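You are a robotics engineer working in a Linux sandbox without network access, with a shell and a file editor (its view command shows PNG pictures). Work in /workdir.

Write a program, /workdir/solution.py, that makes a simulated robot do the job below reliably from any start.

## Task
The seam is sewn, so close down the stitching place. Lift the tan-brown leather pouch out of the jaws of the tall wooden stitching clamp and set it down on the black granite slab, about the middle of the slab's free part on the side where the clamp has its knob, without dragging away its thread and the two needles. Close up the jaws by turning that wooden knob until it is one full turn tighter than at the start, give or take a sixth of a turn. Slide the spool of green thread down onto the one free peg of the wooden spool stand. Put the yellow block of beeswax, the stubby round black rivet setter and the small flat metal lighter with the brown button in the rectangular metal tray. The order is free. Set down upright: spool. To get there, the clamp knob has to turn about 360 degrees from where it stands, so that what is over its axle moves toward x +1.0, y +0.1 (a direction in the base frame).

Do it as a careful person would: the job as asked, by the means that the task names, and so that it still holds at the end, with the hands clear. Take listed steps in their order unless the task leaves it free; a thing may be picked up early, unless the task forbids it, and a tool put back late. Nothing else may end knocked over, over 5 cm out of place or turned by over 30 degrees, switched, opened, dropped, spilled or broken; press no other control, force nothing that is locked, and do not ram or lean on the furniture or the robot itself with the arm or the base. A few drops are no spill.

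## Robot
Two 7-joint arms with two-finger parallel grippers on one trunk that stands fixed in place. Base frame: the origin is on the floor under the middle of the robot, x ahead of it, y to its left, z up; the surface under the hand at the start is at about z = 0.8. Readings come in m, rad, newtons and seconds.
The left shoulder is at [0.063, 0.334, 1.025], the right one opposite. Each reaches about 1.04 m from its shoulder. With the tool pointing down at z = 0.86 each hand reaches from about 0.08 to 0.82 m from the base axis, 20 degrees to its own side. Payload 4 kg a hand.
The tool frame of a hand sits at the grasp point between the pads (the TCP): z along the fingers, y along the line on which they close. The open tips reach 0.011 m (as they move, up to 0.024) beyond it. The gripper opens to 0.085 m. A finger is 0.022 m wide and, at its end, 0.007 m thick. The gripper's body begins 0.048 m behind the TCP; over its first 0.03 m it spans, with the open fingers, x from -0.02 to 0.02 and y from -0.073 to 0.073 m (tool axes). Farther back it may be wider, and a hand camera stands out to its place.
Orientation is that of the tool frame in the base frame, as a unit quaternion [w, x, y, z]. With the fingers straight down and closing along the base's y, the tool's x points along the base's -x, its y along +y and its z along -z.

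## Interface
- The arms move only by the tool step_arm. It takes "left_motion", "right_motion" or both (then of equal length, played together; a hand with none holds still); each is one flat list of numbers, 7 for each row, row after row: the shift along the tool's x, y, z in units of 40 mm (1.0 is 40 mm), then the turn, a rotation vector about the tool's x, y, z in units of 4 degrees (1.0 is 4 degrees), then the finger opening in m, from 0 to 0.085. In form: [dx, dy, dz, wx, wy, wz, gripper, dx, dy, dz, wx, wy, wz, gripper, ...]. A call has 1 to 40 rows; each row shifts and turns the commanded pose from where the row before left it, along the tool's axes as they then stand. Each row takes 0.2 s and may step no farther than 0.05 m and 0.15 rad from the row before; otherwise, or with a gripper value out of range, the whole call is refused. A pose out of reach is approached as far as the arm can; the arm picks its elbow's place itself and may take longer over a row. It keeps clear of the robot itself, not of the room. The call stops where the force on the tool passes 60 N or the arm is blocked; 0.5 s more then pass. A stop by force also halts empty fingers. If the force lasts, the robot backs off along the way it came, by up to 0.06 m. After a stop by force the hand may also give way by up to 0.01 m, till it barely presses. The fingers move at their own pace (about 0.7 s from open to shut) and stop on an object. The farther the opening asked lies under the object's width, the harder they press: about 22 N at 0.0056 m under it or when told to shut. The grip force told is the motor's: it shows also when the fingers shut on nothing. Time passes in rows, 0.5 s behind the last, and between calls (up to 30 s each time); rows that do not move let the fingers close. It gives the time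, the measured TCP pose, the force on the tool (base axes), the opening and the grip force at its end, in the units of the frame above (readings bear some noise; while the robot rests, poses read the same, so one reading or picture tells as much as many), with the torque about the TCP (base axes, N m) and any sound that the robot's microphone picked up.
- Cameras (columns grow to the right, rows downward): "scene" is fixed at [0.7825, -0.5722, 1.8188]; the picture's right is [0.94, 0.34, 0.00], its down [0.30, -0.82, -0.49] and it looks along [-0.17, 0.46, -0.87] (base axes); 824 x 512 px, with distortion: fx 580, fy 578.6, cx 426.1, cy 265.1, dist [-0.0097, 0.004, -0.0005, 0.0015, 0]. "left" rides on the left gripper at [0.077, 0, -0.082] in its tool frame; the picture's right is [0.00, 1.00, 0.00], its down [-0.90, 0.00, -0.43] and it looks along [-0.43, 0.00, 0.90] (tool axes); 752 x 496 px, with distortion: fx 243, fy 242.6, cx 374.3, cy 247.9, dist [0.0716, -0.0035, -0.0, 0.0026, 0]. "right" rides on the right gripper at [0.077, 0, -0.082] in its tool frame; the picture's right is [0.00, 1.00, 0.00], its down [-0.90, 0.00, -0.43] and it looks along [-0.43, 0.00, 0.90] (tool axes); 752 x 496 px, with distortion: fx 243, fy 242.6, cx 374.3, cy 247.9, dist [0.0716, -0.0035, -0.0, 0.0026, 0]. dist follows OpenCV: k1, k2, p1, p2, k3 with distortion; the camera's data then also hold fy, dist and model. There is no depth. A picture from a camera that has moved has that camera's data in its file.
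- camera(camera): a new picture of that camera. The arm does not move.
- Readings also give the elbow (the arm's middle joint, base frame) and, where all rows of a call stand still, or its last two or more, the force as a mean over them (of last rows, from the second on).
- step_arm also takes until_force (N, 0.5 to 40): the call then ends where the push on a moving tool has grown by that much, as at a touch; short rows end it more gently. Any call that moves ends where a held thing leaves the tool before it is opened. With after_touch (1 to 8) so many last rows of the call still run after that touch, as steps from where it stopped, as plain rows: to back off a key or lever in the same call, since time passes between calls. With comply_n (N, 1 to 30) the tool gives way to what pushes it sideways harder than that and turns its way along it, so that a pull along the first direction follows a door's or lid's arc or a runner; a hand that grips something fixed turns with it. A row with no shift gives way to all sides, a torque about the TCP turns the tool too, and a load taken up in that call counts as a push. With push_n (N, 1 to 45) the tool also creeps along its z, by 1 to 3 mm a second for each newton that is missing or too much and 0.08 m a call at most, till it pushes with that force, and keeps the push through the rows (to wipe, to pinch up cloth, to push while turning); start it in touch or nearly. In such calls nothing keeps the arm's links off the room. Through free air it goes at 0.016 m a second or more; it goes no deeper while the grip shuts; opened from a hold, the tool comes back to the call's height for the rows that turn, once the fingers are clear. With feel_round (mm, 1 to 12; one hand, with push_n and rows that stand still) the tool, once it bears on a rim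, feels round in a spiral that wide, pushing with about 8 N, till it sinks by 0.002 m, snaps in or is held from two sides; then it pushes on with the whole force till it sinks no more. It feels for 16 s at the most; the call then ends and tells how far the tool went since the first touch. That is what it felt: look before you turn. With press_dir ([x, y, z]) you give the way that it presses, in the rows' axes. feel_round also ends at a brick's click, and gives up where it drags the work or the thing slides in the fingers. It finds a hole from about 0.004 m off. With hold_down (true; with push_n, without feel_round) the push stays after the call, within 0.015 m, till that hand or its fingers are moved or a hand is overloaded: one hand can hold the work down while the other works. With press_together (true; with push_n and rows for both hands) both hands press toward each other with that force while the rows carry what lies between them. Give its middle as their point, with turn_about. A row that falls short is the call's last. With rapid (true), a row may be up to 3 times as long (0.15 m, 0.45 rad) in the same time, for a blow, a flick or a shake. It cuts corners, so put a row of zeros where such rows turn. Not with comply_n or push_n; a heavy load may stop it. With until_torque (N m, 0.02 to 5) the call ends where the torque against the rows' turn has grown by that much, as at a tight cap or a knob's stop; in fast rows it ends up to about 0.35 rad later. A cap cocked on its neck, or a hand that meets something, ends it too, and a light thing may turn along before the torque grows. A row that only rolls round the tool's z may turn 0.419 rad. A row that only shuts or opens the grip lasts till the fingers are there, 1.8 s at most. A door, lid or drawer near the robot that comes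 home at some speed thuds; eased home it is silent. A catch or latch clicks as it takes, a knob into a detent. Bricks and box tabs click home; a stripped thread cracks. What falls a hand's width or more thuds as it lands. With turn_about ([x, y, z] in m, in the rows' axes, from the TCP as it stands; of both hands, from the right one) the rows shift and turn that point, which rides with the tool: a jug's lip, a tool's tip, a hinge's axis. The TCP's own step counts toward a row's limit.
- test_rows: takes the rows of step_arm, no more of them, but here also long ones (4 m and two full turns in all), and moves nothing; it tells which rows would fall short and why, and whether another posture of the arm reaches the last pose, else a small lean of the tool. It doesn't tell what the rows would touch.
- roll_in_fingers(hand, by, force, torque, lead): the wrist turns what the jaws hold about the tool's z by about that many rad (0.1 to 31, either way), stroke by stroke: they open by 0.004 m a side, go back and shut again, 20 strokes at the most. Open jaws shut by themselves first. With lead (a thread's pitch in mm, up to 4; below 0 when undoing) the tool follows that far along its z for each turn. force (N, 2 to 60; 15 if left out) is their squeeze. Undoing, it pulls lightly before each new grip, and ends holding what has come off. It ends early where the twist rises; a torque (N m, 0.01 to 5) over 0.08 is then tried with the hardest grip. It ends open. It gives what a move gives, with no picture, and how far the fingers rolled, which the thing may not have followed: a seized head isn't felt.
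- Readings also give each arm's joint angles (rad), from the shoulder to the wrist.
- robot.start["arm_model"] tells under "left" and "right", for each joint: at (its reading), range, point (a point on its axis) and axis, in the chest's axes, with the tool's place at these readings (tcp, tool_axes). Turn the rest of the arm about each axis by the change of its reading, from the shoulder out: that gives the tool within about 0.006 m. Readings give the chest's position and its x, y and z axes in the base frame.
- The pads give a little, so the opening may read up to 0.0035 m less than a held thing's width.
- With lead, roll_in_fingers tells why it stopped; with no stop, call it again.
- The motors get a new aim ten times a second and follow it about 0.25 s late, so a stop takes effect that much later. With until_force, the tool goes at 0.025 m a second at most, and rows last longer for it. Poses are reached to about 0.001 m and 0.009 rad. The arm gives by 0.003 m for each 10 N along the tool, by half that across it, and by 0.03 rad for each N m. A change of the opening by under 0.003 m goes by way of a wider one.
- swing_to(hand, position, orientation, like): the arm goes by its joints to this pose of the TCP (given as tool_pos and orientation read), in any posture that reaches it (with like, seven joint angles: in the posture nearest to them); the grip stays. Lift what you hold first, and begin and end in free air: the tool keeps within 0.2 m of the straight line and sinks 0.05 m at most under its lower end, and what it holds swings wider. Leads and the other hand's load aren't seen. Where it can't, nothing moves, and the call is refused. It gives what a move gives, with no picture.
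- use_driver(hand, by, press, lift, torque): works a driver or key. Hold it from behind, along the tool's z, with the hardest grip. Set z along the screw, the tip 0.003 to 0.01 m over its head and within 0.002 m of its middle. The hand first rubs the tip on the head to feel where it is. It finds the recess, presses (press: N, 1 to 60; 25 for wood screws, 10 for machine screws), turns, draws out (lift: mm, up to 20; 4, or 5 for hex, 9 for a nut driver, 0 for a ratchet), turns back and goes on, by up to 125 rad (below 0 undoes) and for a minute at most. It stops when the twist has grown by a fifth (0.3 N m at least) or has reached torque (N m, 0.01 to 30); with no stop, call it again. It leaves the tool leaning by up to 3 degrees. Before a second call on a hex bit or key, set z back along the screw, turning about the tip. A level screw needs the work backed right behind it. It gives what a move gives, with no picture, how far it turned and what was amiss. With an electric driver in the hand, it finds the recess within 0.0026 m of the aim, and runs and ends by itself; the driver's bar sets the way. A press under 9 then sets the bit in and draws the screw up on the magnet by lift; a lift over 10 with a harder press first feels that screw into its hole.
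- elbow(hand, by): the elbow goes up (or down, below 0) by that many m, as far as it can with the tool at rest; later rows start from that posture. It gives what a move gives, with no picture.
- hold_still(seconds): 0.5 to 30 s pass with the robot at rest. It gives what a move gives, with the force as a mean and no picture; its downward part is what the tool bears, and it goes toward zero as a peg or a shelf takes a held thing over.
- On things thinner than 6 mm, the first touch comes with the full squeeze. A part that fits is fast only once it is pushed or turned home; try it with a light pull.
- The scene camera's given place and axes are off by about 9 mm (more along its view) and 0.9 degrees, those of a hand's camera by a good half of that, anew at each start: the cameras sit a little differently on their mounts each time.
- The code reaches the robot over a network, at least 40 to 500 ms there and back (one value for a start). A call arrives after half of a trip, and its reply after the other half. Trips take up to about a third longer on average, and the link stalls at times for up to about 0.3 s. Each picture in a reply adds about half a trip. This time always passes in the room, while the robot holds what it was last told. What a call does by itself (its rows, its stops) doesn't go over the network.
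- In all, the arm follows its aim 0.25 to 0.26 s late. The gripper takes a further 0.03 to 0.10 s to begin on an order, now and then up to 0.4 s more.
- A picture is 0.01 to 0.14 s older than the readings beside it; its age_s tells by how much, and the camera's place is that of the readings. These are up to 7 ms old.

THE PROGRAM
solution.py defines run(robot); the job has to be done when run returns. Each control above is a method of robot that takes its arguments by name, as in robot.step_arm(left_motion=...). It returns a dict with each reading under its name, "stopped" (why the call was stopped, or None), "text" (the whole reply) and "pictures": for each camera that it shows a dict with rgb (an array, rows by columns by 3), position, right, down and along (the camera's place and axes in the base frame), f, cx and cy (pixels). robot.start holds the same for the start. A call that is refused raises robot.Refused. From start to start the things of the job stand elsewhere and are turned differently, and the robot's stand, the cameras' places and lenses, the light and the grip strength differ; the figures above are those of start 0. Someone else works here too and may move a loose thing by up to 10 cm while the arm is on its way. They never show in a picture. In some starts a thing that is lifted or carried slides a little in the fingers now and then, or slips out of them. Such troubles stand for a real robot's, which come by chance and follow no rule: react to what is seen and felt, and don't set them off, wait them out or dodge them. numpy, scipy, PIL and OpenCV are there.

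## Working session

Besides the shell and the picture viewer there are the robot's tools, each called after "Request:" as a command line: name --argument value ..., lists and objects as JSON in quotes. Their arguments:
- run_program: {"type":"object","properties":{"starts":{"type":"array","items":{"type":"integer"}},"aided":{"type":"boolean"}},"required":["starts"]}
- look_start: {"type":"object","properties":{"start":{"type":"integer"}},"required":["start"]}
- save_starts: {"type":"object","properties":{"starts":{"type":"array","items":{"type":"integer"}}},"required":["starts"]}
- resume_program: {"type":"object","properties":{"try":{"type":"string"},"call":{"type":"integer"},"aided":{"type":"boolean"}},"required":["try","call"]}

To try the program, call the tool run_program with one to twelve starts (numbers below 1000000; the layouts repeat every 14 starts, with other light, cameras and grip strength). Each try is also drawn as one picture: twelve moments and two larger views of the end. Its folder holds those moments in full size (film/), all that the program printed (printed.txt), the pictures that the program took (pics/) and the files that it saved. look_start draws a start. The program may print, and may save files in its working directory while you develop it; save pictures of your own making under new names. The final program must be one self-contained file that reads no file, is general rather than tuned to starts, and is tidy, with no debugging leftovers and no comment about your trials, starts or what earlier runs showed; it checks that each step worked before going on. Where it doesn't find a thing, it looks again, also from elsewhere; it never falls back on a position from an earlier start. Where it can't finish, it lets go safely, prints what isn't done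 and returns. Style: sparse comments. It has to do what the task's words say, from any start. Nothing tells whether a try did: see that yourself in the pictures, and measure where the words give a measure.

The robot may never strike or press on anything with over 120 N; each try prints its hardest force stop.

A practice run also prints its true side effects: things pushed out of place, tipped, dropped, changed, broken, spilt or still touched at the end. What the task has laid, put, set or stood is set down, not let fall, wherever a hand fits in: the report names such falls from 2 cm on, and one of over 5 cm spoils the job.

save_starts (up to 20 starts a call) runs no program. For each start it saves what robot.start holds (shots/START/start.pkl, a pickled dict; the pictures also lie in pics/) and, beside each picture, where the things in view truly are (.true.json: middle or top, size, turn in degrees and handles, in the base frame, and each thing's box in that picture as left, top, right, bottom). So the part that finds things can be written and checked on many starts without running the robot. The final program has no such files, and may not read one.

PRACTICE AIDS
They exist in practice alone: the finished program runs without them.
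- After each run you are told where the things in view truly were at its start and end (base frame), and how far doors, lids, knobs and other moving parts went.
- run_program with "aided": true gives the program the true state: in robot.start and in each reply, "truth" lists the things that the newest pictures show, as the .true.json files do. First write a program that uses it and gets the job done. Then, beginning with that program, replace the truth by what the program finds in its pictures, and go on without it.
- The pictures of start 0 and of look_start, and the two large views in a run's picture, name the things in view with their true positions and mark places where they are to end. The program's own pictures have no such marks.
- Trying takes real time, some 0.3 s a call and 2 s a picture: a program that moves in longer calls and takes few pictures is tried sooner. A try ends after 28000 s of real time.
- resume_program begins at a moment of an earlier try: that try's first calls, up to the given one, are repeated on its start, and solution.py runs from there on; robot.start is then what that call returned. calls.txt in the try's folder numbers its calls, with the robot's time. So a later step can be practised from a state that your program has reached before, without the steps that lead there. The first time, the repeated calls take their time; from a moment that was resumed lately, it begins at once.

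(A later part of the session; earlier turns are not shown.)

Request:
run_program --starts '[280004,1038,1065,1030,1080,1037,1012,1062,1045,1004,1000,1085]'

```text
start 280004: the program ran to its end; ended at 531 s after 241 calls; force stops 0; side effects: none; picture: runs/025_start280004/film.png
truly, at the start (base frame, m): unstitched key pouch middle [0.756, 0.347, 1.06], turned -87.0 degrees; granite slab east end top [0.81, 0.225, 0.83], turned -90.0 degrees; clamp knob middle [0.61, 0.303, 0.88], turned to 0.0 degrees (shut -660.0, open 1800.0); thread spool middle [0.32, 0.691, 0.823], turned -21.0 degrees; sixth spool peg top [0.3, 0.3, 0.814], turned -90.0 degrees; beeswax block middle [0.422, 0.645, 0.809], turned -143.0 degrees; scrap tray top [0.237, -0.06, 0.804], turned 5.0 degrees; rivet setter middle [0.705, 0.137, 0.81], turned -85.0 degrees; scrap tray middle [0.237, -0.06, 0.815], turned 5.0 degrees; mini lighter middle [0.383, 0.291, 0.806], turned 104.0 degrees; thread spool middle [0.3, 0.42, 0.837], turned -30.0 degrees; thread spool middle [0.3, 0.48, 0.837], turned -50.0 degrees; thread spool middle [0.3, 0.36, 0.837], turned -10.0 degrees; thread spool middle [0.3, 0.54, 0.837], turned -70.0 degrees; spool stand middle [0.3, 0.45, 0.831], turned -90.0 degrees; thread spool middle [0.3, 0.6, 0.837], turned -90.0 degrees
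truly, at the end (base frame, m): unstitched key pouch middle [0.807, 0.225, 0.837], turned -17.0 degrees; granite slab east end top [0.81, 0.225, 0.83], turned -90.0 degrees; clamp knob middle [0.61, 0.306, 0.88], turned to -359.4 degrees (shut -660.0, open 1800.0); thread spool middle [0.301, 0.3, 0.837], turned -41.0 degrees; sixth spool peg top [0.3, 0.3, 0.814], turned -90.0 degrees; beeswax block middle [0.263, -0.043, 0.813], turned 96.0 degrees; scrap tray top [0.237, -0.06, 0.804], turned 5.0 degrees; rivet setter middle [0.218, -0.081, 0.814], turned -84.0 degrees; scrap tray middle [0.237, -0.06, 0.815], turned 5.0 degrees; mini lighter middle [0.201, -0.047, 0.81], turned 5.0 degrees; thread spool middle [0.3, 0.48, 0.837], turned -50.0 degrees; thread spool middle [0.3, 0.42, 0.837], turned -30.0 degrees; thread spool middle [0.3, 0.54, 0.837], turned -70.0 degrees; thread spool middle [0.3, 0.36, 0.837], turned -10.0 degrees; thread spool middle [0.3, 0.6, 0.837], turned -90.0 degrees; spool stand middle [0.3, 0.45, 0.831], turned -90.0 degrees
truly, parts that move: clamp knob turns from -660 (shut) to 1800 (open) degrees: 0 at the start, -359.5 to 0 on the way, -359.4 at the end; lighter button slides from 0 (shut) to 3 (open) mm: -0 at the start, -0 to -0 on the way, -0 at the end; moving jaw slides from -6 (shut) to 15 (open) mm: 0 at the start, -3 to 0 on the way, -3 at the end

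start 1038: the program ran to its end; ended at 506 s after 235 calls; force stops 0; side effects: none; picture: runs/025_start1038/film.png
truly, at the start (base frame, m): unstitched key pouch middle [0.755, 0.047, 1.06], turned -87.0 degrees; granite slab east end top [0.81, -0.075, 0.83], turned -90.0 degrees; clamp knob middle [0.61, 0.003, 0.88], turned to 0.0 degrees (shut -660.0, open 1800.0); thread spool middle [0.384, 0.11, 0.823], turned -72.0 degrees; sixth spool peg top [0.3, 0.0, 0.814], turned -90.0 degrees; beeswax block middle [0.445, 0.229, 0.809], turned 173.0 degrees; scrap tray top [0.249, -0.294, 0.804], turned 63.0 degrees; rivet setter middle [0.705, -0.163, 0.81], turned -85.0 degrees; scrap tray middle [0.249, -0.294, 0.815], turned 63.0 degrees; mini lighter middle [0.323, -0.064, 0.806], turned 97.0 degrees; thread spool middle [0.3, 0.06, 0.837], turned -10.0 degrees; thread spool middle [0.3, 0.12, 0.837], turned -30.0 degrees; thread spool middle [0.3, 0.18, 0.837], turned -50.0 degrees; thread spool middle [0.3, 0.24, 0.837], turned -70.0 degrees; spool stand middle [0.3, 0.15, 0.831], turned -90.0 degrees; moving jaw middle [0.659, 0.023, 0.935], slid to 0.0 (shut -0.006, open 0.015)
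truly, at the end (base frame, m): unstitched key pouch middle [0.805, -0.074, 0.837], turned 1.0 degrees; granite slab east end top [0.81, -0.075, 0.83], turned -90.0 degrees; clamp knob middle [0.61, 0.006, 0.88], turned to -360.8 degrees (shut -660.0, open 1800.0); thread spool middle [0.301, -0.001, 0.837], turned 8.0 degrees; sixth spool peg top [0.3, 0.0, 0.814], turned -90.0 degrees; beeswax block middle [0.246, -0.324, 0.813], turned 154.0 degrees; scrap tray top [0.249, -0.294, 0.804], turned 63.0 degrees; rivet setter middle [0.256, -0.279, 0.814], turned 63.0 degrees; scrap tray middle [0.249, -0.294, 0.815], turned 63.0 degrees; mini lighter middle [0.271, -0.256, 0.81], turned 63.0 degrees; sanding block middle [0.505, -0.47, 0.815], turned -85.0 degrees; thread spool middle [0.3, 0.3, 0.837], turned -90.0 degrees; glue brush middle [0.48, 0.45, 0.805], turned -86.0 degrees; wool dauber middle [0.537, -0.343, 0.807], turned 112.0 degrees; edge slicker middle [0.538, -0.62, 0.812], turned -8.0 degrees; thread spool middle [0.3, 0.24, 0.837], turned -70.0 degrees
truly, parts that move: clamp knob turns from -660 (shut) to 1800 (open) degrees: 0 at the start, -360.9 to 0 on the way, -360.8 at the end; moving jaw slides from -6 (shut) to 15 (open) mm: 0 at the start, -3 to 0 on the way, -3 at the end; lighter button slides from 0 (shut) to 3 (open) mm: -0 at the start, -0 to 0.3 on the way, -0 at the end

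start 1065: the program ran to its end; ended at 1205 s after 542 calls; force stops 0; side effects: none; picture: runs/025_start1065/film.png
truly, at the start (base frame, m): unstitched key pouch middle [0.855, 0.147, 1.06], turned -87.0 degrees; granite slab east end top [0.91, 0.025, 0.83], turned -90.0 degrees; clamp knob middle [0.71, 0.103, 0.88], turned to 0.0 degrees (shut -660.0, open 1800.0); thread spool middle [0.523, 0.276, 0.823], turned 69.0 degrees; sixth spool peg top [0.4, 0.1, 0.814], turned -90.0 degrees; beeswax block middle [0.646, 0.358, 0.809], turned 131.0 degrees; scrap tray top [0.42, -0.277, 0.804], turned 166.0 degrees; rivet setter middle [0.805, -0.063, 0.81], turned -85.0 degrees; scrap tray middle [0.42, -0.277, 0.815], turned 166.0 degrees; mini lighter middle [0.356, -0.097, 0.806], turned 60.0 degrees; thread spool middle [0.4, 0.16, 0.837], turned -10.0 degrees; thread spool middle [0.4, 0.22, 0.837], turned -30.0 degrees; thread spool middle [0.4, 0.28, 0.837], turned -50.0 degrees; spool stand middle [0.4, 0.25, 0.831], turned -90.0 degrees; lighter button middle [0.338, -0.094, 0.806], slid to -0.0 (shut 0.0, open 0.003); thread spool middle [0.4, 0.34, 0.837], turned -70.0 degrees
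truly, at the end (base frame, m): unstitched key pouch middle [0.906, 0.025, 0.837], turned -25.0 degrees; granite slab east end top [0.91, 0.025, 0.83], turned -90.0 degrees; clamp knob middle [0.71, 0.106, 0.88], turned to -359.0 degrees (shut -660.0, open 1800.0); thread spool middle [0.401, 0.1, 0.837], turned 109.0 degrees; sixth spool peg top [0.4, 0.1, 0.814], turned -90.0 degrees; beeswax block middle [0.449, -0.272, 0.813], turned 75.0 degrees; scrap tray top [0.419, -0.277, 0.804], turned 166.0 degrees; rivet setter middle [0.806, -0.075, 0.81], turned -86.0 degrees; scrap tray middle [0.419, -0.277, 0.815], turned 166.0 degrees; mini lighter middle [0.388, -0.25, 0.81], turned -14.0 degrees; thread spool middle [0.4, 0.4, 0.837], turned -90.0 degrees; thread spool middle [0.4, 0.34, 0.837], turned -70.0 degrees; thread spool middle [0.4, 0.28, 0.837], turned -50.0 degrees; thread spool middle [0.4, 0.22, 0.837], turned -30.0 degrees; glue brush middle [0.58, 0.55, 0.805], turned -86.0 degrees; spool stand middle [0.4, 0.25, 0.831], turned -90.0 degrees
truly, parts that move: clamp knob turns from -660 (shut) to 1800 (open) degrees: 0 at the start, -359 to 0 on the way, -359 at the end; lighter button slides from 0 (shut) to 3 (open) mm: -0 at the start, -0 to -0 on the way, -0 at the end; moving jaw slides from -6 (shut) to 15 (open) mm: 0 at the start, -3 to 0 on the way, -3 at the end; orange pouch flap turns from 0 (shut) to 165 (open) degrees: -0 at the start, -0 to -0 on the way, -0 at the end
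While trying to put the setter in the tray: no hold on the setter
While trying to put the setter in the tray: no hold on the setter
While trying to put the setter in the tray: no hold on the setter
While trying to put the setter in the tray: no hold on the setter
While trying to put the setter in the tray: no hold on the setter
While trying to put the setter in the tray: no hold on the setter
Not done: put the setter in the tray

start 1030: the program ran to its end; ended at 448 s after 215 calls; force stops 0; side effects: none; picture: runs/025_start1030/film.png
truly, at the start (base frame, m): unstitched key pouch middle [0.755, 0.247, 1.06], turned -87.0 degrees; granite slab east end top [0.81, 0.125, 0.83], turned -90.0 degrees; clamp knob middle [0.61, 0.203, 0.88], turned to 0.0 degrees (shut -660.0, open 1800.0); thread spool middle [0.219, 0.442, 0.823], turned 132.0 degrees; sixth spool peg top [0.3, 0.2, 0.814], turned -90.0 degrees; beeswax block middle [0.57, 0.518, 0.809], turned 65.0 degrees; scrap tray top [0.341, -0.082, 0.804], turned -52.0 degrees; rivet setter middle [0.705, 0.037, 0.81], turned -85.0 degrees; scrap tray middle [0.341, -0.082, 0.815], turned -52.0 degrees; mini lighter middle [0.62, -0.04, 0.806], turned 36.0 degrees; thread spool middle [0.3, 0.26, 0.837], turned -10.0 degrees; thread spool middle [0.3, 0.32, 0.837], turned -30.0 degrees; thread spool middle [0.3, 0.38, 0.837], turned -50.0 degrees
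truly, at the end (base frame, m): unstitched key pouch middle [0.803, 0.13, 0.837], turned 4.0 degrees; granite slab east end top [0.81, 0.125, 0.83], turned -90.0 degrees; clamp knob middle [0.61, 0.206, 0.88], turned to -358.0 degrees (shut -660.0, open 1800.0); thread spool middle [0.301, 0.201, 0.837], turned 126.0 degrees; sixth spool peg top [0.3, 0.2, 0.814], turned -90.0 degrees; beeswax block middle [0.369, -0.097, 0.813], turned -143.0 degrees; scrap tray top [0.341, -0.082, 0.804], turned -52.0 degrees; rivet setter middle [0.336, -0.07, 0.814], turned -52.0 degrees; scrap tray middle [0.341, -0.082, 0.815], turned -52.0 degrees; mini lighter middle [0.333, -0.045, 0.81], turned -52.0 degrees; thread spool middle [0.3, 0.5, 0.837], turned -90.0 degrees; thread spool middle [0.3, 0.44, 0.837], turned -70.0 degrees; thread spool middle [0.3, 0.38, 0.837], turned -50.0 degrees; thread spool middle [0.3, 0.32, 0.837], turned -30.0 degrees; spool stand middle [0.3, 0.35, 0.831], turned -90.0 degrees; thread spool middle [0.3, 0.26, 0.837], turned -10.0 degrees
truly, parts that move: clamp knob turns from -660 (shut) to 1800 (open) degrees: 0 at the start, -358 to 0.1 on the way, -358 at the end; moving jaw slides from -6 (shut) to 15 (open) mm: 0 at the start, -3 to 0 on the way, -3 at the end; lighter button slides from 0 (shut) to 3 (open) mm: -0 at the start, -0 to -0 on the way, -0 at the end; orange pouch flap turns from 0 (shut) to 165 (open) degrees: -0 at the start, -0 to -0 on the way, -0 at the end

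start 1080: the program ran to its end; ended at 501 s after 232 calls; force stops 0; side effects: none; picture: runs/025_start1080/film.png
truly, at the start (base frame, m): unstitched key pouch middle [0.755, 0.047, 1.06], turned -87.0 degrees; granite slab east end top [0.81, -0.075, 0.83], turned -90.0 degrees; clamp knob middle [0.61, 0.003, 0.88], turned to 0.0 degrees (shut -660.0, open 1800.0); thread spool middle [0.384, 0.11, 0.823], turned -72.0 degrees; sixth spool peg top [0.3, 0.0, 0.814], turned -90.0 degrees; beeswax block middle [0.445, 0.229, 0.809], turned 173.0 degrees; scrap tray top [0.249, -0.294, 0.804], turned 63.0 degrees; rivet setter middle [0.705, -0.163, 0.81], turned -85.0 degrees; scrap tray middle [0.249, -0.294, 0.815], turned 63.0 degrees; mini lighter middle [0.323, -0.064, 0.806], turned 97.0 degrees; thread spool middle [0.3, 0.06, 0.837], turned -10.0 degrees; thread spool middle [0.3, 0.12, 0.837], turned -30.0 degrees; lighter button middle [0.307, -0.073, 0.806], slid to -0.0 (shut 0.0, open 0.003); thread spool middle [0.3, 0.18, 0.837], turned -50.0 degrees; moving jaw middle [0.659, 0.023, 0.935], slid to 0.0 (shut -0.006, open 0.015); thread spool middle [0.3, 0.24, 0.837], turned -70.0 degrees
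truly, at the end (base frame, m): clamp knob middle [0.61, 0.006, 0.88], turned to -358.6 degrees (shut -660.0, open 1800.0); thread spool middle [0.3, 0.0, 0.837], turned -2.0 degrees; sixth spool peg top [0.3, 0.0, 0.814], turned -90.0 degrees; beeswax block middle [0.248, -0.323, 0.813], turned 154.0 degrees; scrap tray top [0.249, -0.294, 0.804], turned 63.0 degrees; rivet setter middle [0.256, -0.279, 0.814], turned 64.0 degrees; scrap tray middle [0.249, -0.294, 0.815], turned 63.0 degrees; mini lighter middle [0.271, -0.256, 0.81], turned 63.0 degrees; thread spool middle [0.3, 0.3, 0.837], turned -90.0 degrees; sanding block middle [0.505, -0.47, 0.815], turned -85.0 degrees; glue brush middle [0.48, 0.45, 0.805], turned -86.0 degrees; wool dauber middle [0.537, -0.343, 0.807], turned 112.0 degrees; thread spool middle [0.3, 0.24, 0.837], turned -70.0 degrees; bone folder middle [0.51, 0.61, 0.803], turned -82.0 degrees; edge slicker middle [0.538, -0.62, 0.812], turned -8.0 degrees; wool dauber middle [0.552, -0.294, 0.807], turned 120.0 degrees
truly, parts that move: clamp knob turns from -660 (shut) to 1800 (open) degrees: 0 at the start, -358.6 to 0.1 on the way, -358.6 at the end; lighter button slides from 0 (shut) to 3 (open) mm: -0 at the start, -0 to 0.2 on the way, -0 at the end; moving jaw slides from -6 (shut) to 15 (open) mm: 0 at the start, -3 to 0 on the way, -3 at the end

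start 1037: the program ran to its end; ended at 617 s after 264 calls; force stops 0; side effects: none; picture: runs/025_start1037/film.png
truly, at the start (base frame, m): unstitched key pouch middle [0.855, 0.147, 1.06], turned -87.0 degrees; granite slab east end top [0.91, 0.025, 0.83], turned -90.0 degrees; clamp knob middle [0.71, 0.103, 0.88], turned to 0.0 degrees (shut -660.0, open 1800.0); thread spool middle [0.523, 0.276, 0.823], turned 69.0 degrees; sixth spool peg top [0.4, 0.1, 0.814], turned -90.0 degrees; beeswax block middle [0.646, 0.358, 0.809], turned 131.0 degrees; scrap tray top [0.42, -0.277, 0.804], turned 166.0 degrees; rivet setter middle [0.805, -0.063, 0.81], turned -85.0 degrees; scrap tray middle [0.42, -0.277, 0.815], turned 166.0 degrees; mini lighter middle [0.356, -0.097, 0.806], turned 60.0 degrees; thread spool middle [0.4, 0.16, 0.837], turned -10.0 degrees; thread spool middle [0.4, 0.22, 0.837], turned -30.0 degrees; thread spool middle [0.4, 0.28, 0.837], turned -50.0 degrees; lighter button middle [0.338, -0.094, 0.806], slid to -0.0 (shut 0.0, open 0.003); spool stand middle [0.4, 0.25, 0.831], turned -90.0 degrees; thread spool middle [0.4, 0.34, 0.837], turned -70.0 degrees
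truly, at the end (base frame, m): unstitched key pouch middle [0.909, 0.029, 0.837], turned 4.0 degrees; granite slab east end top [0.91, 0.025, 0.83], turned -90.0 degrees; clamp knob middle [0.71, 0.106, 0.88], turned to -359.3 degrees (shut -660.0, open 1800.0); thread spool middle [0.4, 0.098, 0.837], turned 123.0 degrees; sixth spool peg top [0.4, 0.1, 0.814], turned -90.0 degrees; beeswax block middle [0.449, -0.274, 0.813], turned 77.0 degrees; scrap tray top [0.419, -0.277, 0.804], turned 166.0 degrees; rivet setter middle [0.402, -0.282, 0.814], turned 166.0 degrees; scrap tray middle [0.419, -0.277, 0.815], turned 166.0 degrees; mini lighter middle [0.388, -0.252, 0.81], turned -15.0 degrees; thread spool middle [0.4, 0.4, 0.837], turned -90.0 degrees; thread spool middle [0.4, 0.34, 0.837], turned -70.0 degrees; thread spool middle [0.4, 0.28, 0.837], turned -50.0 degrees; thread spool middle [0.4, 0.22, 0.837], turned -30.0 degrees; glue brush middle [0.58, 0.55, 0.805], turned -86.0 degrees; spool stand middle [0.4, 0.25, 0.831], turned -90.0 degrees
truly, parts that move: clamp knob turns from -660 (shut) to 1800 (open) degrees: 0 at the start, -359.3 to 0 on the way, -359.3 at the end; lighter button slides from 0 (shut) to 3 (open) mm: -0 at the start, -0 to -0 on the way, -0 at the end; moving jaw slides from -6 (shut) to 15 (open) mm: 0 at the start, -3 to 0 on the way, -3 at the end; orange pouch flap turns from 0 (shut) to 165 (open) degrees: -0 at the start, -0 to -0 on the way, -0 at the end
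While trying to put the spool on its peg: the left arm stopped: stopped in row 1 (left hand): the held thing left the tool; the commanded pose is now the measured one

start 1012: the program ran to its end; ended at 435 s after 201 calls; force stops 0; side effects: none; picture: runs/025_start1012/film.png
truly, at the start (base frame, m): unstitched key pouch middle [0.756, 0.347, 1.06], turned -87.0 degrees; granite slab east end top [0.81, 0.225, 0.83], turned -90.0 degrees; clamp knob middle [0.61, 0.303, 0.88], turned to 0.0 degrees (shut -660.0, open 1800.0); thread spool middle [0.32, 0.691, 0.823], turned -21.0 degrees; sixth spool peg top [0.3, 0.3, 0.814], turned -90.0 degrees; beeswax block middle [0.422, 0.645, 0.809], turned -143.0 degrees; scrap tray top [0.237, -0.06, 0.804], turned 5.0 degrees; rivet setter middle [0.705, 0.137, 0.81], turned -85.0 degrees; scrap tray middle [0.237, -0.06, 0.815], turned 5.0 degrees; mini lighter middle [0.383, 0.291, 0.806], turned 104.0 degrees; thread spool middle [0.3, 0.36, 0.837], turned -10.0 degrees; thread spool middle [0.3, 0.42, 0.837], turned -30.0 degrees; wool dauber middle [0.552, 0.006, 0.807], turned 120.0 degrees; wool dauber middle [0.537, -0.043, 0.807], turned 112.0 degrees; thread spool middle [0.3, 0.48, 0.837], turned -50.0 degrees; lighter button middle [0.368, 0.28, 0.806], slid to -0.0 (shut 0.0, open 0.003)
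truly, at the end (base frame, m): unstitched key pouch middle [0.804, 0.222, 0.837], turned -9.0 degrees; granite slab east end top [0.81, 0.225, 0.83], turned -90.0 degrees; clamp knob middle [0.61, 0.306, 0.88], turned to -359.4 degrees (shut -660.0, open 1800.0); thread spool middle [0.299, 0.299, 0.837], turned -37.0 degrees; sixth spool peg top [0.3, 0.3, 0.814], turned -90.0 degrees; beeswax block middle [0.261, -0.045, 0.813], turned 95.0 degrees; scrap tray top [0.236, -0.06, 0.804], turned 5.0 degrees; rivet setter middle [0.225, -0.062, 0.814], turned 5.0 degrees; scrap tray middle [0.236, -0.06, 0.815], turned 5.0 degrees; mini lighter middle [0.198, -0.047, 0.81], turned 5.0 degrees; thread spool middle [0.3, 0.48, 0.837], turned -50.0 degrees; thread spool middle [0.3, 0.42, 0.837], turned -30.0 degrees; thread spool middle [0.3, 0.54, 0.837], turned -70.0 degrees; thread spool middle [0.3, 0.36, 0.837], turned -10.0 degrees; thread spool middle [0.3, 0.6, 0.837], turned -90.0 degrees; spool stand middle [0.3, 0.45, 0.831], turned -90.0 degrees
truly, parts that move: clamp knob turns from -660 (shut) to 1800 (open) degrees: 0 at the start, -359.5 to 0.1 on the way, -359.4 at the end; lighter button slides from 0 (shut) to 3 (open) mm: -0 at the start, -0 to -0 on the way, -0 at the end; moving jaw slides from -6 (shut) to 15 (open) mm: 0 at the start, -3 to 0 on the way, -3 at the end

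start 1062: the program ran to its end; ended at 510 s after 215 calls; force stops 0; side effects: none; picture: runs/025_start1062/film.png
truly, at the start (base frame, m): unstitched key pouch middle [0.755, 0.047, 1.06], turned -87.0 degrees; granite slab east end top [0.81, -0.075, 0.83], turned -90.0 degrees; clamp knob middle [0.61, 0.003, 0.88], turned to 0.0 degrees (shut -660.0, open 1800.0); thread spool middle [0.423, 0.084, 0.823], turned -83.0 degrees; sixth spool peg top [0.3, 0.0, 0.814], turned -90.0 degrees; beeswax block middle [0.384, 0.141, 0.809], turned -166.0 degrees; scrap tray top [0.293, -0.295, 0.804], turned -83.0 degrees; rivet setter middle [0.705, -0.163, 0.81], turned -85.0 degrees; scrap tray middle [0.293, -0.295, 0.815], turned -83.0 degrees; mini lighter middle [0.52, -0.103, 0.806], turned 150.0 degrees; thread spool middle [0.3, 0.12, 0.837], turned -30.0 degrees; thread spool middle [0.3, 0.06, 0.837], turned -10.0 degrees; thread spool middle [0.3, 0.18, 0.837], turned -50.0 degrees; thread spool middle [0.3, 0.24, 0.837], turned -70.0 degrees; spool stand middle [0.3, 0.15, 0.831], turned -90.0 degrees; thread spool middle [0.3, 0.3, 0.837], turned -90.0 degrees
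truly, at the end (base frame, m): unstitched key pouch middle [0.809, -0.078, 0.837], turned -15.0 degrees; granite slab east end top [0.81, -0.075, 0.83], turned -90.0 degrees; clamp knob middle [0.61, 0.006, 0.88], turned to -361.2 degrees (shut -660.0, open 1800.0); thread spool middle [0.301, -0.001, 0.837], turned -42.0 degrees; sixth spool peg top [0.3, 0.0, 0.814], turned -90.0 degrees; beeswax block middle [0.307, -0.322, 0.813], turned -173.0 degrees; scrap tray top [0.293, -0.295, 0.804], turned -83.0 degrees; rivet setter middle [0.292, -0.285, 0.814], turned -83.0 degrees; scrap tray middle [0.293, -0.295, 0.815], turned -83.0 degrees; mini lighter middle [0.303, -0.258, 0.81], turned -84.0 degrees; sanding block middle [0.505, -0.47, 0.815], turned -85.0 degrees; thread spool middle [0.3, 0.3, 0.837], turned -90.0 degrees; glue brush middle [0.48, 0.45, 0.805], turned -86.0 degrees; wool dauber middle [0.537, -0.343, 0.807], turned 112.0 degrees; edge slicker middle [0.538, -0.62, 0.812], turned -8.0 degrees; thread spool middle [0.3, 0.24, 0.837], turned -70.0 degrees
truly, parts that move: clamp knob turns from -660 (shut) to 1800 (open) degrees: 0 at the start, -361.4 to 0 on the way, -361.2 at the end; moving jaw slides from -6 (shut) to 15 (open) mm: 0 at the start, -3 to 0 on the way, -3 at the end; lighter button slides from 0 (shut) to 3 (open) mm: -0 at the start, -0 to -0 on the way, -0 at the end

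start 1045: the program ran to its end; ended at 588 s after 243 calls; force stops 0; side effects: none; picture: runs/025_start1045/film.png
truly, at the start (base frame, m): unstitched key pouch middle [0.805, 0.197, 1.06], turned -87.0 degrees; granite slab east end top [0.86, 0.075, 0.83], turned -90.0 degrees; clamp knob middle [0.66, 0.153, 0.88], turned to 0.0 degrees (shut -660.0, open 1800.0); thread spool middle [0.381, 0.584, 0.823], turned -46.0 degrees; sixth spool peg top [0.35, 0.15, 0.814], turned -90.0 degrees; beeswax block middle [0.446, 0.208, 0.809], turned 136.0 degrees; scrap tray top [0.477, 0.0, 0.804], turned 141.0 degrees; rivet setter middle [0.755, -0.013, 0.81], turned -85.0 degrees; scrap tray middle [0.477, 0.0, 0.815], turned 141.0 degrees; mini lighter middle [0.276, -0.07, 0.806], turned -174.0 degrees; thread spool middle [0.35, 0.27, 0.837], turned -30.0 degrees; thread spool middle [0.35, 0.21, 0.837], turned -10.0 degrees; thread spool middle [0.35, 0.33, 0.837], turned -50.0 degrees; thread spool middle [0.35, 0.39, 0.837], turned -70.0 degrees; spool stand middle [0.35, 0.3, 0.831], turned -90.0 degrees; wool dauber middle [0.602, -0.144, 0.807], turned 120.0 degrees
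truly, at the end (base frame, m): unstitched key pouch middle [0.855, 0.078, 0.837], turned -11.0 degrees; granite slab east end top [0.86, 0.075, 0.83], turned -90.0 degrees; clamp knob middle [0.66, 0.156, 0.88], turned to -360.7 degrees (shut -660.0, open 1800.0); thread spool middle [0.351, 0.149, 0.837], turned -47.0 degrees; sixth spool peg top [0.35, 0.15, 0.814], turned -90.0 degrees; beeswax block middle [0.506, -0.011, 0.813], turned -129.0 degrees; scrap tray top [0.476, -0.002, 0.804], turned 141.0 degrees; rivet setter middle [0.459, -0.007, 0.814], turned 52.0 degrees; scrap tray middle [0.476, -0.002, 0.815], turned 141.0 degrees; mini lighter middle [0.458, 0.033, 0.81], turned -39.0 degrees; thread spool middle [0.35, 0.45, 0.837], turned -90.0 degrees; thread spool middle [0.35, 0.39, 0.837], turned -70.0 degrees; thread spool middle [0.35, 0.33, 0.837], turned -50.0 degrees; thread spool middle [0.35, 0.27, 0.837], turned -30.0 degrees; spool stand middle [0.35, 0.3, 0.831], turned -90.0 degrees; glue brush middle [0.53, 0.6, 0.805], turned -86.0 degrees
truly, parts that move: clamp knob turns from -660 (shut) to 1800 (open) degrees: 0 at the start, -360.9 to 0 on the way, -360.7 at the end; moving jaw slides from -6 (shut) to 15 (open) mm: 0 at the start, -3 to 0 on the way, -3 at the end; lighter button slides from 0 (shut) to 3 (open) mm: -0 at the start, -0 to -0 on the way, -0 at the end

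start 1004: the program ran to its end; ended at 499 s after 237 calls; force stops 0; side effects: none; picture: runs/025_start1004/film.png
truly, at the start (base frame, m): unstitched key pouch middle [0.805, 0.247, 1.06], turned -87.0 degrees; granite slab east end top [0.86, 0.125, 0.83], turned -90.0 degrees; clamp knob middle [0.66, 0.203, 0.88], turned to 0.0 degrees (shut -660.0, open 1800.0); thread spool middle [0.464, 0.64, 0.823], turned 61.0 degrees; sixth spool peg top [0.35, 0.2, 0.814], turned -90.0 degrees; beeswax block middle [0.55, 0.402, 0.809], turned 174.0 degrees; scrap tray top [0.393, -0.143, 0.804], turned 75.0 degrees; rivet setter middle [0.755, 0.037, 0.81], turned -85.0 degrees; scrap tray middle [0.393, -0.143, 0.815], turned 75.0 degrees; mini lighter middle [0.367, 0.051, 0.806], turned -155.0 degrees; wool dauber middle [0.587, -0.143, 0.807], turned 112.0 degrees; thread spool middle [0.35, 0.26, 0.837], turned -10.0 degrees; wool dauber middle [0.602, -0.094, 0.807], turned 120.0 degrees; sanding block middle [0.555, -0.27, 0.815], turned -85.0 degrees; thread spool middle [0.35, 0.32, 0.837], turned -30.0 degrees; lighter button middle [0.38, 0.038, 0.806], slid to -0.0 (shut 0.0, open 0.003)
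truly, at the end (base frame, m): unstitched key pouch middle [0.859, 0.126, 0.837], turned -13.0 degrees; granite slab east end top [0.86, 0.125, 0.83], turned -90.0 degrees; clamp knob middle [0.66, 0.206, 0.88], turned to -358.9 degrees (shut -660.0, open 1800.0); thread spool middle [0.351, 0.197, 0.837], turned 70.0 degrees; sixth spool peg top [0.35, 0.2, 0.814], turned -90.0 degrees; beeswax block middle [0.396, -0.173, 0.813], turned 167.0 degrees; scrap tray top [0.393, -0.143, 0.804], turned 76.0 degrees; rivet setter middle [0.382, -0.127, 0.814], turned -105.0 degrees; scrap tray middle [0.393, -0.143, 0.815], turned 76.0 degrees; mini lighter middle [0.417, -0.11, 0.81], turned -105.0 degrees; thread spool middle [0.35, 0.5, 0.837], turned -90.0 degrees; thread spool middle [0.35, 0.44, 0.837], turned -70.0 degrees; thread spool middle [0.35, 0.38, 0.837], turned -50.0 degrees; thread spool middle [0.35, 0.32, 0.837], turned -30.0 degrees; spool stand middle [0.35, 0.35, 0.831], turned -90.0 degrees; thread spool middle [0.35, 0.26, 0.837], turned -10.0 degrees
truly, parts that move: clamp knob turns from -660 (shut) to 1800 (open) degrees: 0 at the start, -358.9 to 0 on the way, -358.9 at the end; lighter button slides from 0 (shut) to 3 (open) mm: -0 at the start, -0 to -0 on the way, -0 at the end; moving jaw slides from -6 (shut) to 15 (open) mm: 0 at the start, -3 to 0 on the way, -3 at the end; orange pouch flap turns from 0 (shut) to 165 (open) degrees: -0 at the start, -0 to -0 on the way, -0 at the end

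start 1000: the program ran to its end; ended at 601 s after 252 calls; force stops 0; side effects: none; picture: runs/025_start1000/film.png
truly, at the start (base frame, m): unstitched key pouch middle [0.805, 0.297, 1.06], turned -87.0 degrees; granite slab east end top [0.86, 0.175, 0.83], turned -90.0 degrees; clamp knob middle [0.66, 0.253, 0.88], turned to 0.0 degrees (shut -660.0, open 1800.0); thread spool middle [0.453, 0.671, 0.823], turned -31.0 degrees; sixth spool peg top [0.35, 0.25, 0.814], turned -90.0 degrees; beeswax block middle [0.589, 0.552, 0.809], turned 12.0 degrees; scrap tray top [0.334, -0.061, 0.804], turned -57.0 degrees; rivet setter middle [0.755, 0.087, 0.81], turned -85.0 degrees; scrap tray middle [0.334, -0.061, 0.815], turned -57.0 degrees; mini lighter middle [0.464, -0.142, 0.806], turned -76.0 degrees; wool dauber middle [0.602, -0.044, 0.807], turned 120.0 degrees; wool dauber middle [0.587, -0.093, 0.807], turned 112.0 degrees; lighter button middle [0.479, -0.131, 0.806], slid to -0.0 (shut 0.0, open 0.003); thread spool middle [0.35, 0.31, 0.837], turned -10.0 degrees; sanding block middle [0.555, -0.22, 0.815], turned -85.0 degrees; thread spool middle [0.35, 0.37, 0.837], turned -30.0 degrees
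truly, at the end (base frame, m): unstitched key pouch middle [0.855, 0.175, 0.837], turned -5.0 degrees; granite slab east end top [0.86, 0.175, 0.83], turned -90.0 degrees; clamp knob middle [0.66, 0.256, 0.88], turned to -360.4 degrees (shut -660.0, open 1800.0); thread spool middle [0.351, 0.25, 0.837], turned -36.0 degrees; sixth spool peg top [0.35, 0.25, 0.814], turned -90.0 degrees; beeswax block middle [0.36, -0.081, 0.813], turned 33.0 degrees; scrap tray top [0.335, -0.062, 0.804], turned -57.0 degrees; rivet setter middle [0.33, -0.055, 0.814], turned -58.0 degrees; scrap tray middle [0.335, -0.062, 0.815], turned -57.0 degrees; mini lighter middle [0.33, -0.023, 0.81], turned -57.0 degrees; thread spool middle [0.35, 0.49, 0.837], turned -70.0 degrees; thread spool middle [0.35, 0.43, 0.837], turned -50.0 degrees; thread spool middle [0.35, 0.55, 0.837], turned -90.0 degrees; thread spool middle [0.35, 0.37, 0.837], turned -30.0 degrees; spool stand middle [0.35, 0.4, 0.831], turned -90.0 degrees; thread spool middle [0.35, 0.31, 0.837], turned -10.0 degrees
truly, parts that move: clamp knob turns from -660 (shut) to 1800 (open) degrees: 0 at the start, -360.5 to 0 on the way, -360.4 at the end; lighter button slides from 0 (shut) to 3 (open) mm: -0 at the start, -0 to -0 on the way, -0 at the end; moving jaw slides from -6 (shut) to 15 (open) mm: 0 at the start, -3 to 0 on the way, -3 at the end; orange pouch flap turns from 0 (shut) to 165 (open) degrees: -0 at the start, -0 to -0 on the way, -0 at the end

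start 1085: the program ran to its end; ended at 546 s after 239 calls; force stops 0; side effects: none; picture: runs/025_start1085/film.png
truly, at the start (base frame, m): unstitched key pouch middle [0.805, 0.297, 1.06], turned -87.0 degrees; granite slab east end top [0.86, 0.175, 0.83], turned -90.0 degrees; clamp knob middle [0.66, 0.253, 0.88], turned to 0.0 degrees (shut -660.0, open 1800.0); thread spool middle [0.447, 0.269, 0.823], turned 176.0 degrees; sixth spool peg top [0.35, 0.25, 0.814], turned -90.0 degrees; beeswax block middle [0.589, 0.604, 0.809], turned 67.0 degrees; scrap tray top [0.309, -0.111, 0.804], turned 117.0 degrees; rivet setter middle [0.755, 0.087, 0.81], turned -85.0 degrees; scrap tray middle [0.309, -0.111, 0.815], turned 117.0 degrees; mini lighter middle [0.456, 0.168, 0.806], turned -44.0 degrees; thread spool middle [0.35, 0.37, 0.837], turned -30.0 degrees; thread spool middle [0.35, 0.43, 0.837], turned -50.0 degrees; thread spool middle [0.35, 0.31, 0.837], turned -10.0 degrees; thread spool middle [0.35, 0.49, 0.837], turned -70.0 degrees; spool stand middle [0.35, 0.4, 0.831], turned -90.0 degrees; thread spool middle [0.35, 0.55, 0.837], turned -90.0 degrees
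truly, at the end (base frame, m): unstitched key pouch middle [0.854, 0.174, 0.837], turned -12.0 degrees; granite slab east end top [0.86, 0.175, 0.83], turned -90.0 degrees; clamp knob middle [0.66, 0.256, 0.88], turned to -359.1 degrees (shut -660.0, open 1800.0); thread spool middle [0.35, 0.249, 0.837], turned -134.0 degrees; sixth spool peg top [0.35, 0.25, 0.814], turned -90.0 degrees; beeswax block middle [0.333, -0.131, 0.813], turned 27.0 degrees; scrap tray top [0.308, -0.111, 0.804], turned 118.0 degrees; rivet setter middle [0.302, -0.105, 0.814], turned -62.0 degrees; scrap tray middle [0.308, -0.111, 0.815], turned 118.0 degrees; mini lighter middle [0.308, -0.073, 0.81], turned -63.0 degrees; thread spool middle [0.35, 0.49, 0.837], turned -70.0 degrees; thread spool middle [0.35, 0.43, 0.837], turned -50.0 degrees; thread spool middle [0.35, 0.55, 0.837], turned -90.0 degrees; thread spool middle [0.35, 0.37, 0.837], turned -30.0 degrees; spool stand middle [0.35, 0.4, 0.831], turned -90.0 degrees; thread spool middle [0.35, 0.31, 0.837], turned -10.0 degrees
truly, parts that move: clamp knob turns from -660 (shut) to 1800 (open) degrees: 0 at the start, -359.4 to 0 on the way, -359.1 at the end; moving jaw slides from -6 (shut) to 15 (open) mm: 0 at the start, -3 to 0 on the way, -3 at the end; lighter button slides from 0 (shut) to 3 (open) mm: -0 at the start, -0 to -0 on the way, -0 at the end; orange pouch flap turns from 0 (shut) to 165 (open) degrees: -0 at the start, -0 to -0 on the way, -0 at the end
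```

```bash
cd /workdir; ls; ls runs | tail -20; cat runs/025_start1065/dbg.txt | head -150
```

```text
__pycache__
build.sh
pics
runs
shots
solution.py
src
start0
tmp
019_start280004
019_start280005
019_start280006
019_start280007
019_start280008
019_start280010
019_start280011
019_start280012
025_start1000
025_start1004
025_start1012
025_start1030
025_start1037
025_start1038
025_start1045
025_start1062
025_start1065
025_start1080
025_start1085
025_start280004
## find the clamp and the slab
  tray 0.9 [-0.13   -0.3762  0.    ]
  find setter [(0.64, [0.8057, -0.0631, 0.8098], 5, 0), (0.47, [0.3575, -0.0914, 0.8098], 137, 0)]
  find lighter [(0.64, [0.3559, -0.0965, 0.8108], 151, 0), (0.36, [0.3805, -0.1108, 0.8108], -33, 0)]
  find wax [(0.76, [0.6449, 0.3576, 0.8128], -50, 0), (0.27, [0.6517, 0.3355, 0.8128], 78, 0)]
  find spool [(0.78, [0.5231, 0.2759, 0.8468], 0, 0), (0.19, [1.1364, -0.398, 0.8468], 0, 0)]
level 0.7997511339484968 knob [0.7097 0.1042 0.8798] 3.5 peg [0.4003 0.1001 0.8138] tray [ 0.42   -0.2762  0.8148]
## lay the pouch on the slab
  pouch plan left 45 42 -15
    [pic 10 left]
  face [-0.31  0.97  1.29]
    [pic 11 left]
  seam 0.94 [ 0.0002 -0.0007  0.    ]
  pouch plan left 45 42 -15
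  pouch grip 0.0034 [-0.4  0.5  0.2]
  pouch down [0.0004 0.0028 0.0052] 0.0034
    [pic 12 right]
  find pouch [(1.02, [0.9051, 0.0249, 0.8388], -24, 0), (0.32, [0.9516, 0.002, 0.8388], -27, 0)]
## turn the knob
    [pic 13 right]
  star 0.77 [ 0.0003  0.     -0.0015] -35.9 0 [ 0.   1.2 -0.2  1.1 -1.4  1.2  2.4] 1.1791
  stroke 0.0686 0.0686 [ 1.7 -0.8  2.7] [ 0.2  1.3 -0.1  0.7 -1.3  1.3  1.4]
    [pic 14 right]
  star 0.77 [0.     0.     0.0002] -4.0 0 [ 0.   1.2 -0.2  1.1 -1.4  1.1  2.4] 1.1752
  stroke 0.0674 0.0674 [-2.6 -1.6  0.5] [ 0.2  1.3 -0.1  0.7 -1.3  1.3  1.4]
    [pic 15 right]
  star 0.77 [ 0.0001  0.     -0.0001] 27.8 40 [ 0.   1.2 -0.2  1.1 -1.4  1.1  2.4] 1.1764
  stroke 0.0674 0.0674 [-3.   0.3 -0.1] [ 0.2  1.3 -0.1  0.7 -1.3  1.3  1.4]
    [pic 16 right]
  star 0.76 [-0.0005  0.      0.0007] -13.4 80 [ 0.   1.2 -0.2  1.1 -1.4  1.1  2.4] 1.175
  stroke 0.0662 0.0662 [ 0.1  0.8 -0.2] [ 0.2  1.3 -0.1  0.7 -1.2  1.3  1.4]
    [pic 17 right]
  star 0.78 [-0.0002 -0.      0.0012] 19.1 121 [ 0.   1.2 -0.2  1.1 -1.4  1.1  2.4] 1.1756
  stroke 0.0669 0.0669 [3.7 0.6 0.2] [ 0.2  1.3 -0.1  0.7 -1.2  1.3  1.4]
    [pic 18 right]
  star 0.79 [-0.0005  0.      0.0016] -21.2 161 [ 0.   1.2 -0.2  1.1 -1.4  1.1  2.4] 1.1753
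  stroke 0.0679 0.0677 [-3.1 -0.6  0.4] [ 0.2  1.3 -0.1  0.7 -1.3  1.3  1.4]
    [pic 19 right]
  star 0.78 [-0.0004 -0.      0.002 ] 11.1 201 [ 0.   1.2 -0.2  1.1 -1.4  1.1  2.4] 1.1743
  stroke 0.0671 0.0671 [ 2.   1.  -2.1] [ 0.2  1.3 -0.1  0.7 -1.2  1.3  1.4]
    [pic 20 right]
  star 0.79 [-0.0006 -0.      0.0019] -29.6 241 [ 0.   1.2 -0.2  1.1 -1.4  1.1  2.4] 1.1733
  stroke 0.0675 0.0675 [-3.6 -1.   0.4] [ 0.2  1.3 -0.1  0.7 -1.2  1.3  1.4]
    [pic 21 right]
  star 0.77 [-0.0003  0.      0.0024] 2.8 282 [ 0.   1.2 -0.2  1.1 -1.4  1.1  2.4] 1.1743
  stroke 0.0619 0.0619 [-5.2 -1.6  0.6] [ 0.1  1.3 -0.1  0.7 -1.2  1.3  1.4]
    [pic 22 right]
  star 0.77 [-0.0003  0.      0.0029] -35.4 321 [ 0.   1.2 -0.3  1.1 -1.3  1.1  2.4] 1.1715
## put the spool on its peg
    [pic 23 left]
  find spool [(0.82, [0.5231, 0.2755, 0.8468], 0, 0), (0.12, [0.5263, 0.3015, 0.8468], 0, 0)]
  find wax [(-0.0, [0.5279, 0.2406, 0.8128], -115, 0), (0.0, [0.5609, 0.2406, 0.8128], -115, 0)]
  take spool left [0.5231 0.2755 0.8351] [ 0. -0.  0.] 7 0.057
    [pic 24 left]
  again 0.77 [ 0.     -0.0001  0.    ] 0
  grip False [-0.0001  0.0006  0.0002] 0.038 [-0.5 -0.1  0.1]
    [pic 25 left]
  stand [ 0.0003 -0.0004  0.    ] [0.4005 0.0997 0.8138] 75
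  down True [ 0.0003  0.0005 -0.0001] 0.038 [-0.1 -0.4  0.6]
    [pic 26 left]
  seated 0.73 [0.0003 0.0003 0.    ]
## put the wax in the tray
    [pic 27 left]
  find wax [(0.79, [0.6459, 0.3581, 0.8128], -50, 0), (0.24, [0.6575, 0.3381, 0.8128], -69, 0)]
  take wax left [0.6434 0.3611 0.8274] [-9. -8.  0.] -58 0.046
    [pic 28 left]
  again 0.81 [ 0.0004 -0.0002  0.    ] 1
  grip False [-0.0004 -0.0003  0.0012] 0.0299 [0.  0.2 0.1]
    [pic 29 left]
  tray 0.89 [-0.0006 -0.0004  0.    ]
  spot [ 0.028  0.012 -0.002] 0.004 -90 tray [ 0.4194 -0.2767  0.8148] -14.5
  down True [-0.     -0.0003 -0.0001] 0.0299 [ 0.4 -0.7  0.4]
    [pic 30 left]
  tray 1.01 [-0.0001 -0.0002  0.    ]
  in tray wax 0.7 [0.028 0.012]
## put the lighter in the tray
    [pic 31 left]
  find lighter [(0.76, [0.3558, -0.0972, 0.8108], 150, 0), (0.4, [0.38, -0.112, 0.8108], -33, 0)]
  take lighter left [ 0.3593 -0.0992  0.8261] [ 0. -0.  0.] 25 0.0305
    [pic 32 left]
  again 0.6 [ 0.0003 -0.      0.    ] 0
  grip False [ 0.0001 -0.0007 -0.0009] 0.0149 [ 0.  -0.2  0.6]
    [pic 33 left]
  tray 0.88 [0.0007 0.002  0.    ]
  spot [-0.036  0.016 -0.004] 0.0035 -90 tray [ 0.42   -0.2748  0.8148] -14.2
  down True [-0.0007  0.0007 -0.0002] 0.0149 [ 0.4 -0.2  1.1]
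    [pic 34 left]
  tray 0.82 [-0.0009  0.0003  0.    ]
  in tray lighter 0.69 [-0.036  0.016]
## put the setter in the tray
    [pic 35 right]
  find setter [(0.73, [0.805, -0.063, 0.8098], 5, 0), (0.34, [0.7836, -0.0655, 0.8098], 186, 0)]
  find pouch [(0.0, [0.8098, 0.0396, 0.8388], -36, 0), (0.0, [0.8678, 0.0053, 0.8388], 89, 0)]
  roll right 22 [-0.      0.0006 -0.0003] [ 0.1 -0.5  1.1]
  rolled [ 0.001  -0.0086 -0.0003] [1.3 0.4 1.8]
    [pic 36 right]
  find setter [(0.68, [0.8052, -0.0671, 0.8098], 5, 0), (0.33, [0.7839, -0.0695, 0.8098], 187, 0)]
  find pouch [(0.0, [0.868, 0.005, 0.8388], -91, 0), (0.0, [0.8118, 0.035, 0.8388], -37, 0)]
  roll right 22 [-0.0001 -0.0004 -0.0003] [-1.1 -0.1  2. ]
  rolled [ 0.0012 -0.0179 -0.0005] [1.2 0.4 2.7]
    [pic 37 right]
  find setter [(0.66, [0.8041, -0.0719, 0.8098], -175, 0), (0.34, [0.7842, -0.0776, 0.8098], -172, 0)]
  find pouch [(0.0, [0.8675, 0.0045, 0.8388], 89, 0), (0.0, [0.8056, 0.039, 0.8388], -39, 0)]
    [pic 38 right]
  find setter [(0.66, [0.8046, -0.0716, 0.8098], -175, 0), (0.31, [0.8172, -0.0564, 0.8098], 92, 0)]
  find pouch [(-0.0, [0.7881, -0.0921, 0.8088], -100, 0), (-0.0, [0.8511, -0.0921, 0.8088], -100, 0)]
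    [pic 39 right]
  find setter [(0.65, [0.8044, -0.0716, 0.8098], -175, 0), (0.34, [0.7844, -0.0775, 0.8098], -172, 0)]
  find pouch [(-0.0, [0.7881, -0.0921, 0.8088], -100, 0), (-0.0, [0.8511, -0.0921, 0.8088], -100, 0)]
    [pic 40 right]
  find setter [(0.64, [0.8041, -0.071, 0.8098], -175, 0), (0.31, [0.7845, -0.0768, 0.8098], -172, 0)]
  find pouch [(-0.0, [0.7881, -0.0921, 0.8088], -100, 0), (-0.0, [0.8511, -0.0921, 0.8088], -100, 0)]
    [pic 41 right]
  find setter [(0.64, [0.8042, -0.0718, 0.8098], -175, 0), (0.31, [0.817, -0.0567, 0.8098], 92, 0)]
  find pouch [(-0.0, [0.7881, -0.0921, 0.8088], -100, 0), (-0.0, [0.8511, -0.0921, 0.8088], -100, 0)]
!! Trouble('no hold on the setter') 
## put the setter in the tray
    [pic 42 right]
  find setter [(0.65, [0.8044, -0.0716, 0.8098], -175, 0), (0.33, [0.7847, -0.0777, 0.8098], -172, 0)]
  find pouch [(-0.0, [0.7881, -0.0921, 0.8088], -100, 0), (-0.0, [0.8511, -0.0921, 0.8088], -100, 0)]
    [pic 43 right]
  find setter [(0.65, [0.8043, -0.0718, 0.8098], -175, 0), (0.31, [0.817, -0.0566, 0.8098], 92, 0)]
  find pouch [(-0.0, [0.7881, -0.0921, 0.8088], -100, 0), (-0.0, [0.8511, -0.0921, 0.8088], -100, 0)]
    [pic 44 right]
  find setter [(0.65, [0.8042, -0.0718, 0.8098], -175, 0), (0.32, [0.817, -0.0568, 0.8098], 92, 0)]
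  find pouch [(-0.0, [0.7881, -0.0921, 0.8088], -100, 0), (-0.0, [0.8511, -0.0921, 0.8088], -100, 0)]
    [pic 45 right]
  find setter [(0.65, [0.8042, -0.0716, 0.8098], -175, 0), (0.31, [0.817, -0.0568, 0.8098], 92, 0)]
  find pouch [(-0.0, [0.7881, -0.0921, 0.8088], -100, 0), (-0.0, [0.8511, -0.0921, 0.8088], -100, 0)]
    [pic 46 right]
  find setter [(0.65, [0.8042, -0.072, 0.8098], -175, 0), (0.31, [0.8169, -0.0566, 0.8098], 92, 0)]
  find pouch [(-0.0, [0.7881, -0.0921, 0.8088], -100, 0), (-0.0, [0.8511, -0.0921, 0.8088], -100, 0)]
    [pic 47 right]
  find setter [(0.64, [0.8046, -0.0717, 0.8098], -175, 0), (0.32, [0.785, -0.0777, 0.8098], -172, 0)]
  find pouch [(-0.0, [0.7881, -0.0921, 0.8088], -100, 0), (-0.0, [0.8511, -0.0921, 0.8088], -100, 0)]
    [pic 48 right]
  find setter [(0.65, [0.8044, -0.0718, 0.8098], -175, 0), (0.33, [0.7843, -0.0776, 0.8098], -172, 0)]
  find pouch [(-0.0, [0.7881, -0.0921, 0.8088], -100, 0), (-0.0, [0.8511, -0.0921, 0.8088], -100, 0)]
!! Trouble('no hold on the setter') 
## put the setter in the tray
    [pic 49 right]
  find setter [(0.65, [0.8043, -0.0717, 0.8098], -175, 0), (0.33, [0.7846, -0.0779, 0.8098], -172, 0)]
  find pouch [(-0.0, [0.7881, -0.0921, 0.8088], -100, 0), (-0.0, [0.8511, -0.0921, 0.8088], -100, 0)]
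    [pic 50 right]
  find setter [(0.65, [0.8043, -0.0717, 0.8098], -175, 0), (0.32, [0.7848, -0.0777, 0.8098], -172, 0)]
  find pouch [(-0.0, [0.7881, -0.0921, 0.8088], -100, 0), (-0.0, [0.8511, -0.0921, 0.8088], -100, 0)]
    [pic 51 right]
  find setter [(0.65, [0.8042, -0.0716, 0.8098], -175, 0), (0.33, [0.7844, -0.0773, 0.8098], -172, 0)]
  find pouch [(-0.0, [0.7881, -0.0921, 0.8088], -100, 0), (-0.0, [0.8511, -0.0921, 0.8088], -100, 0)]
    [pic 52 right]
```

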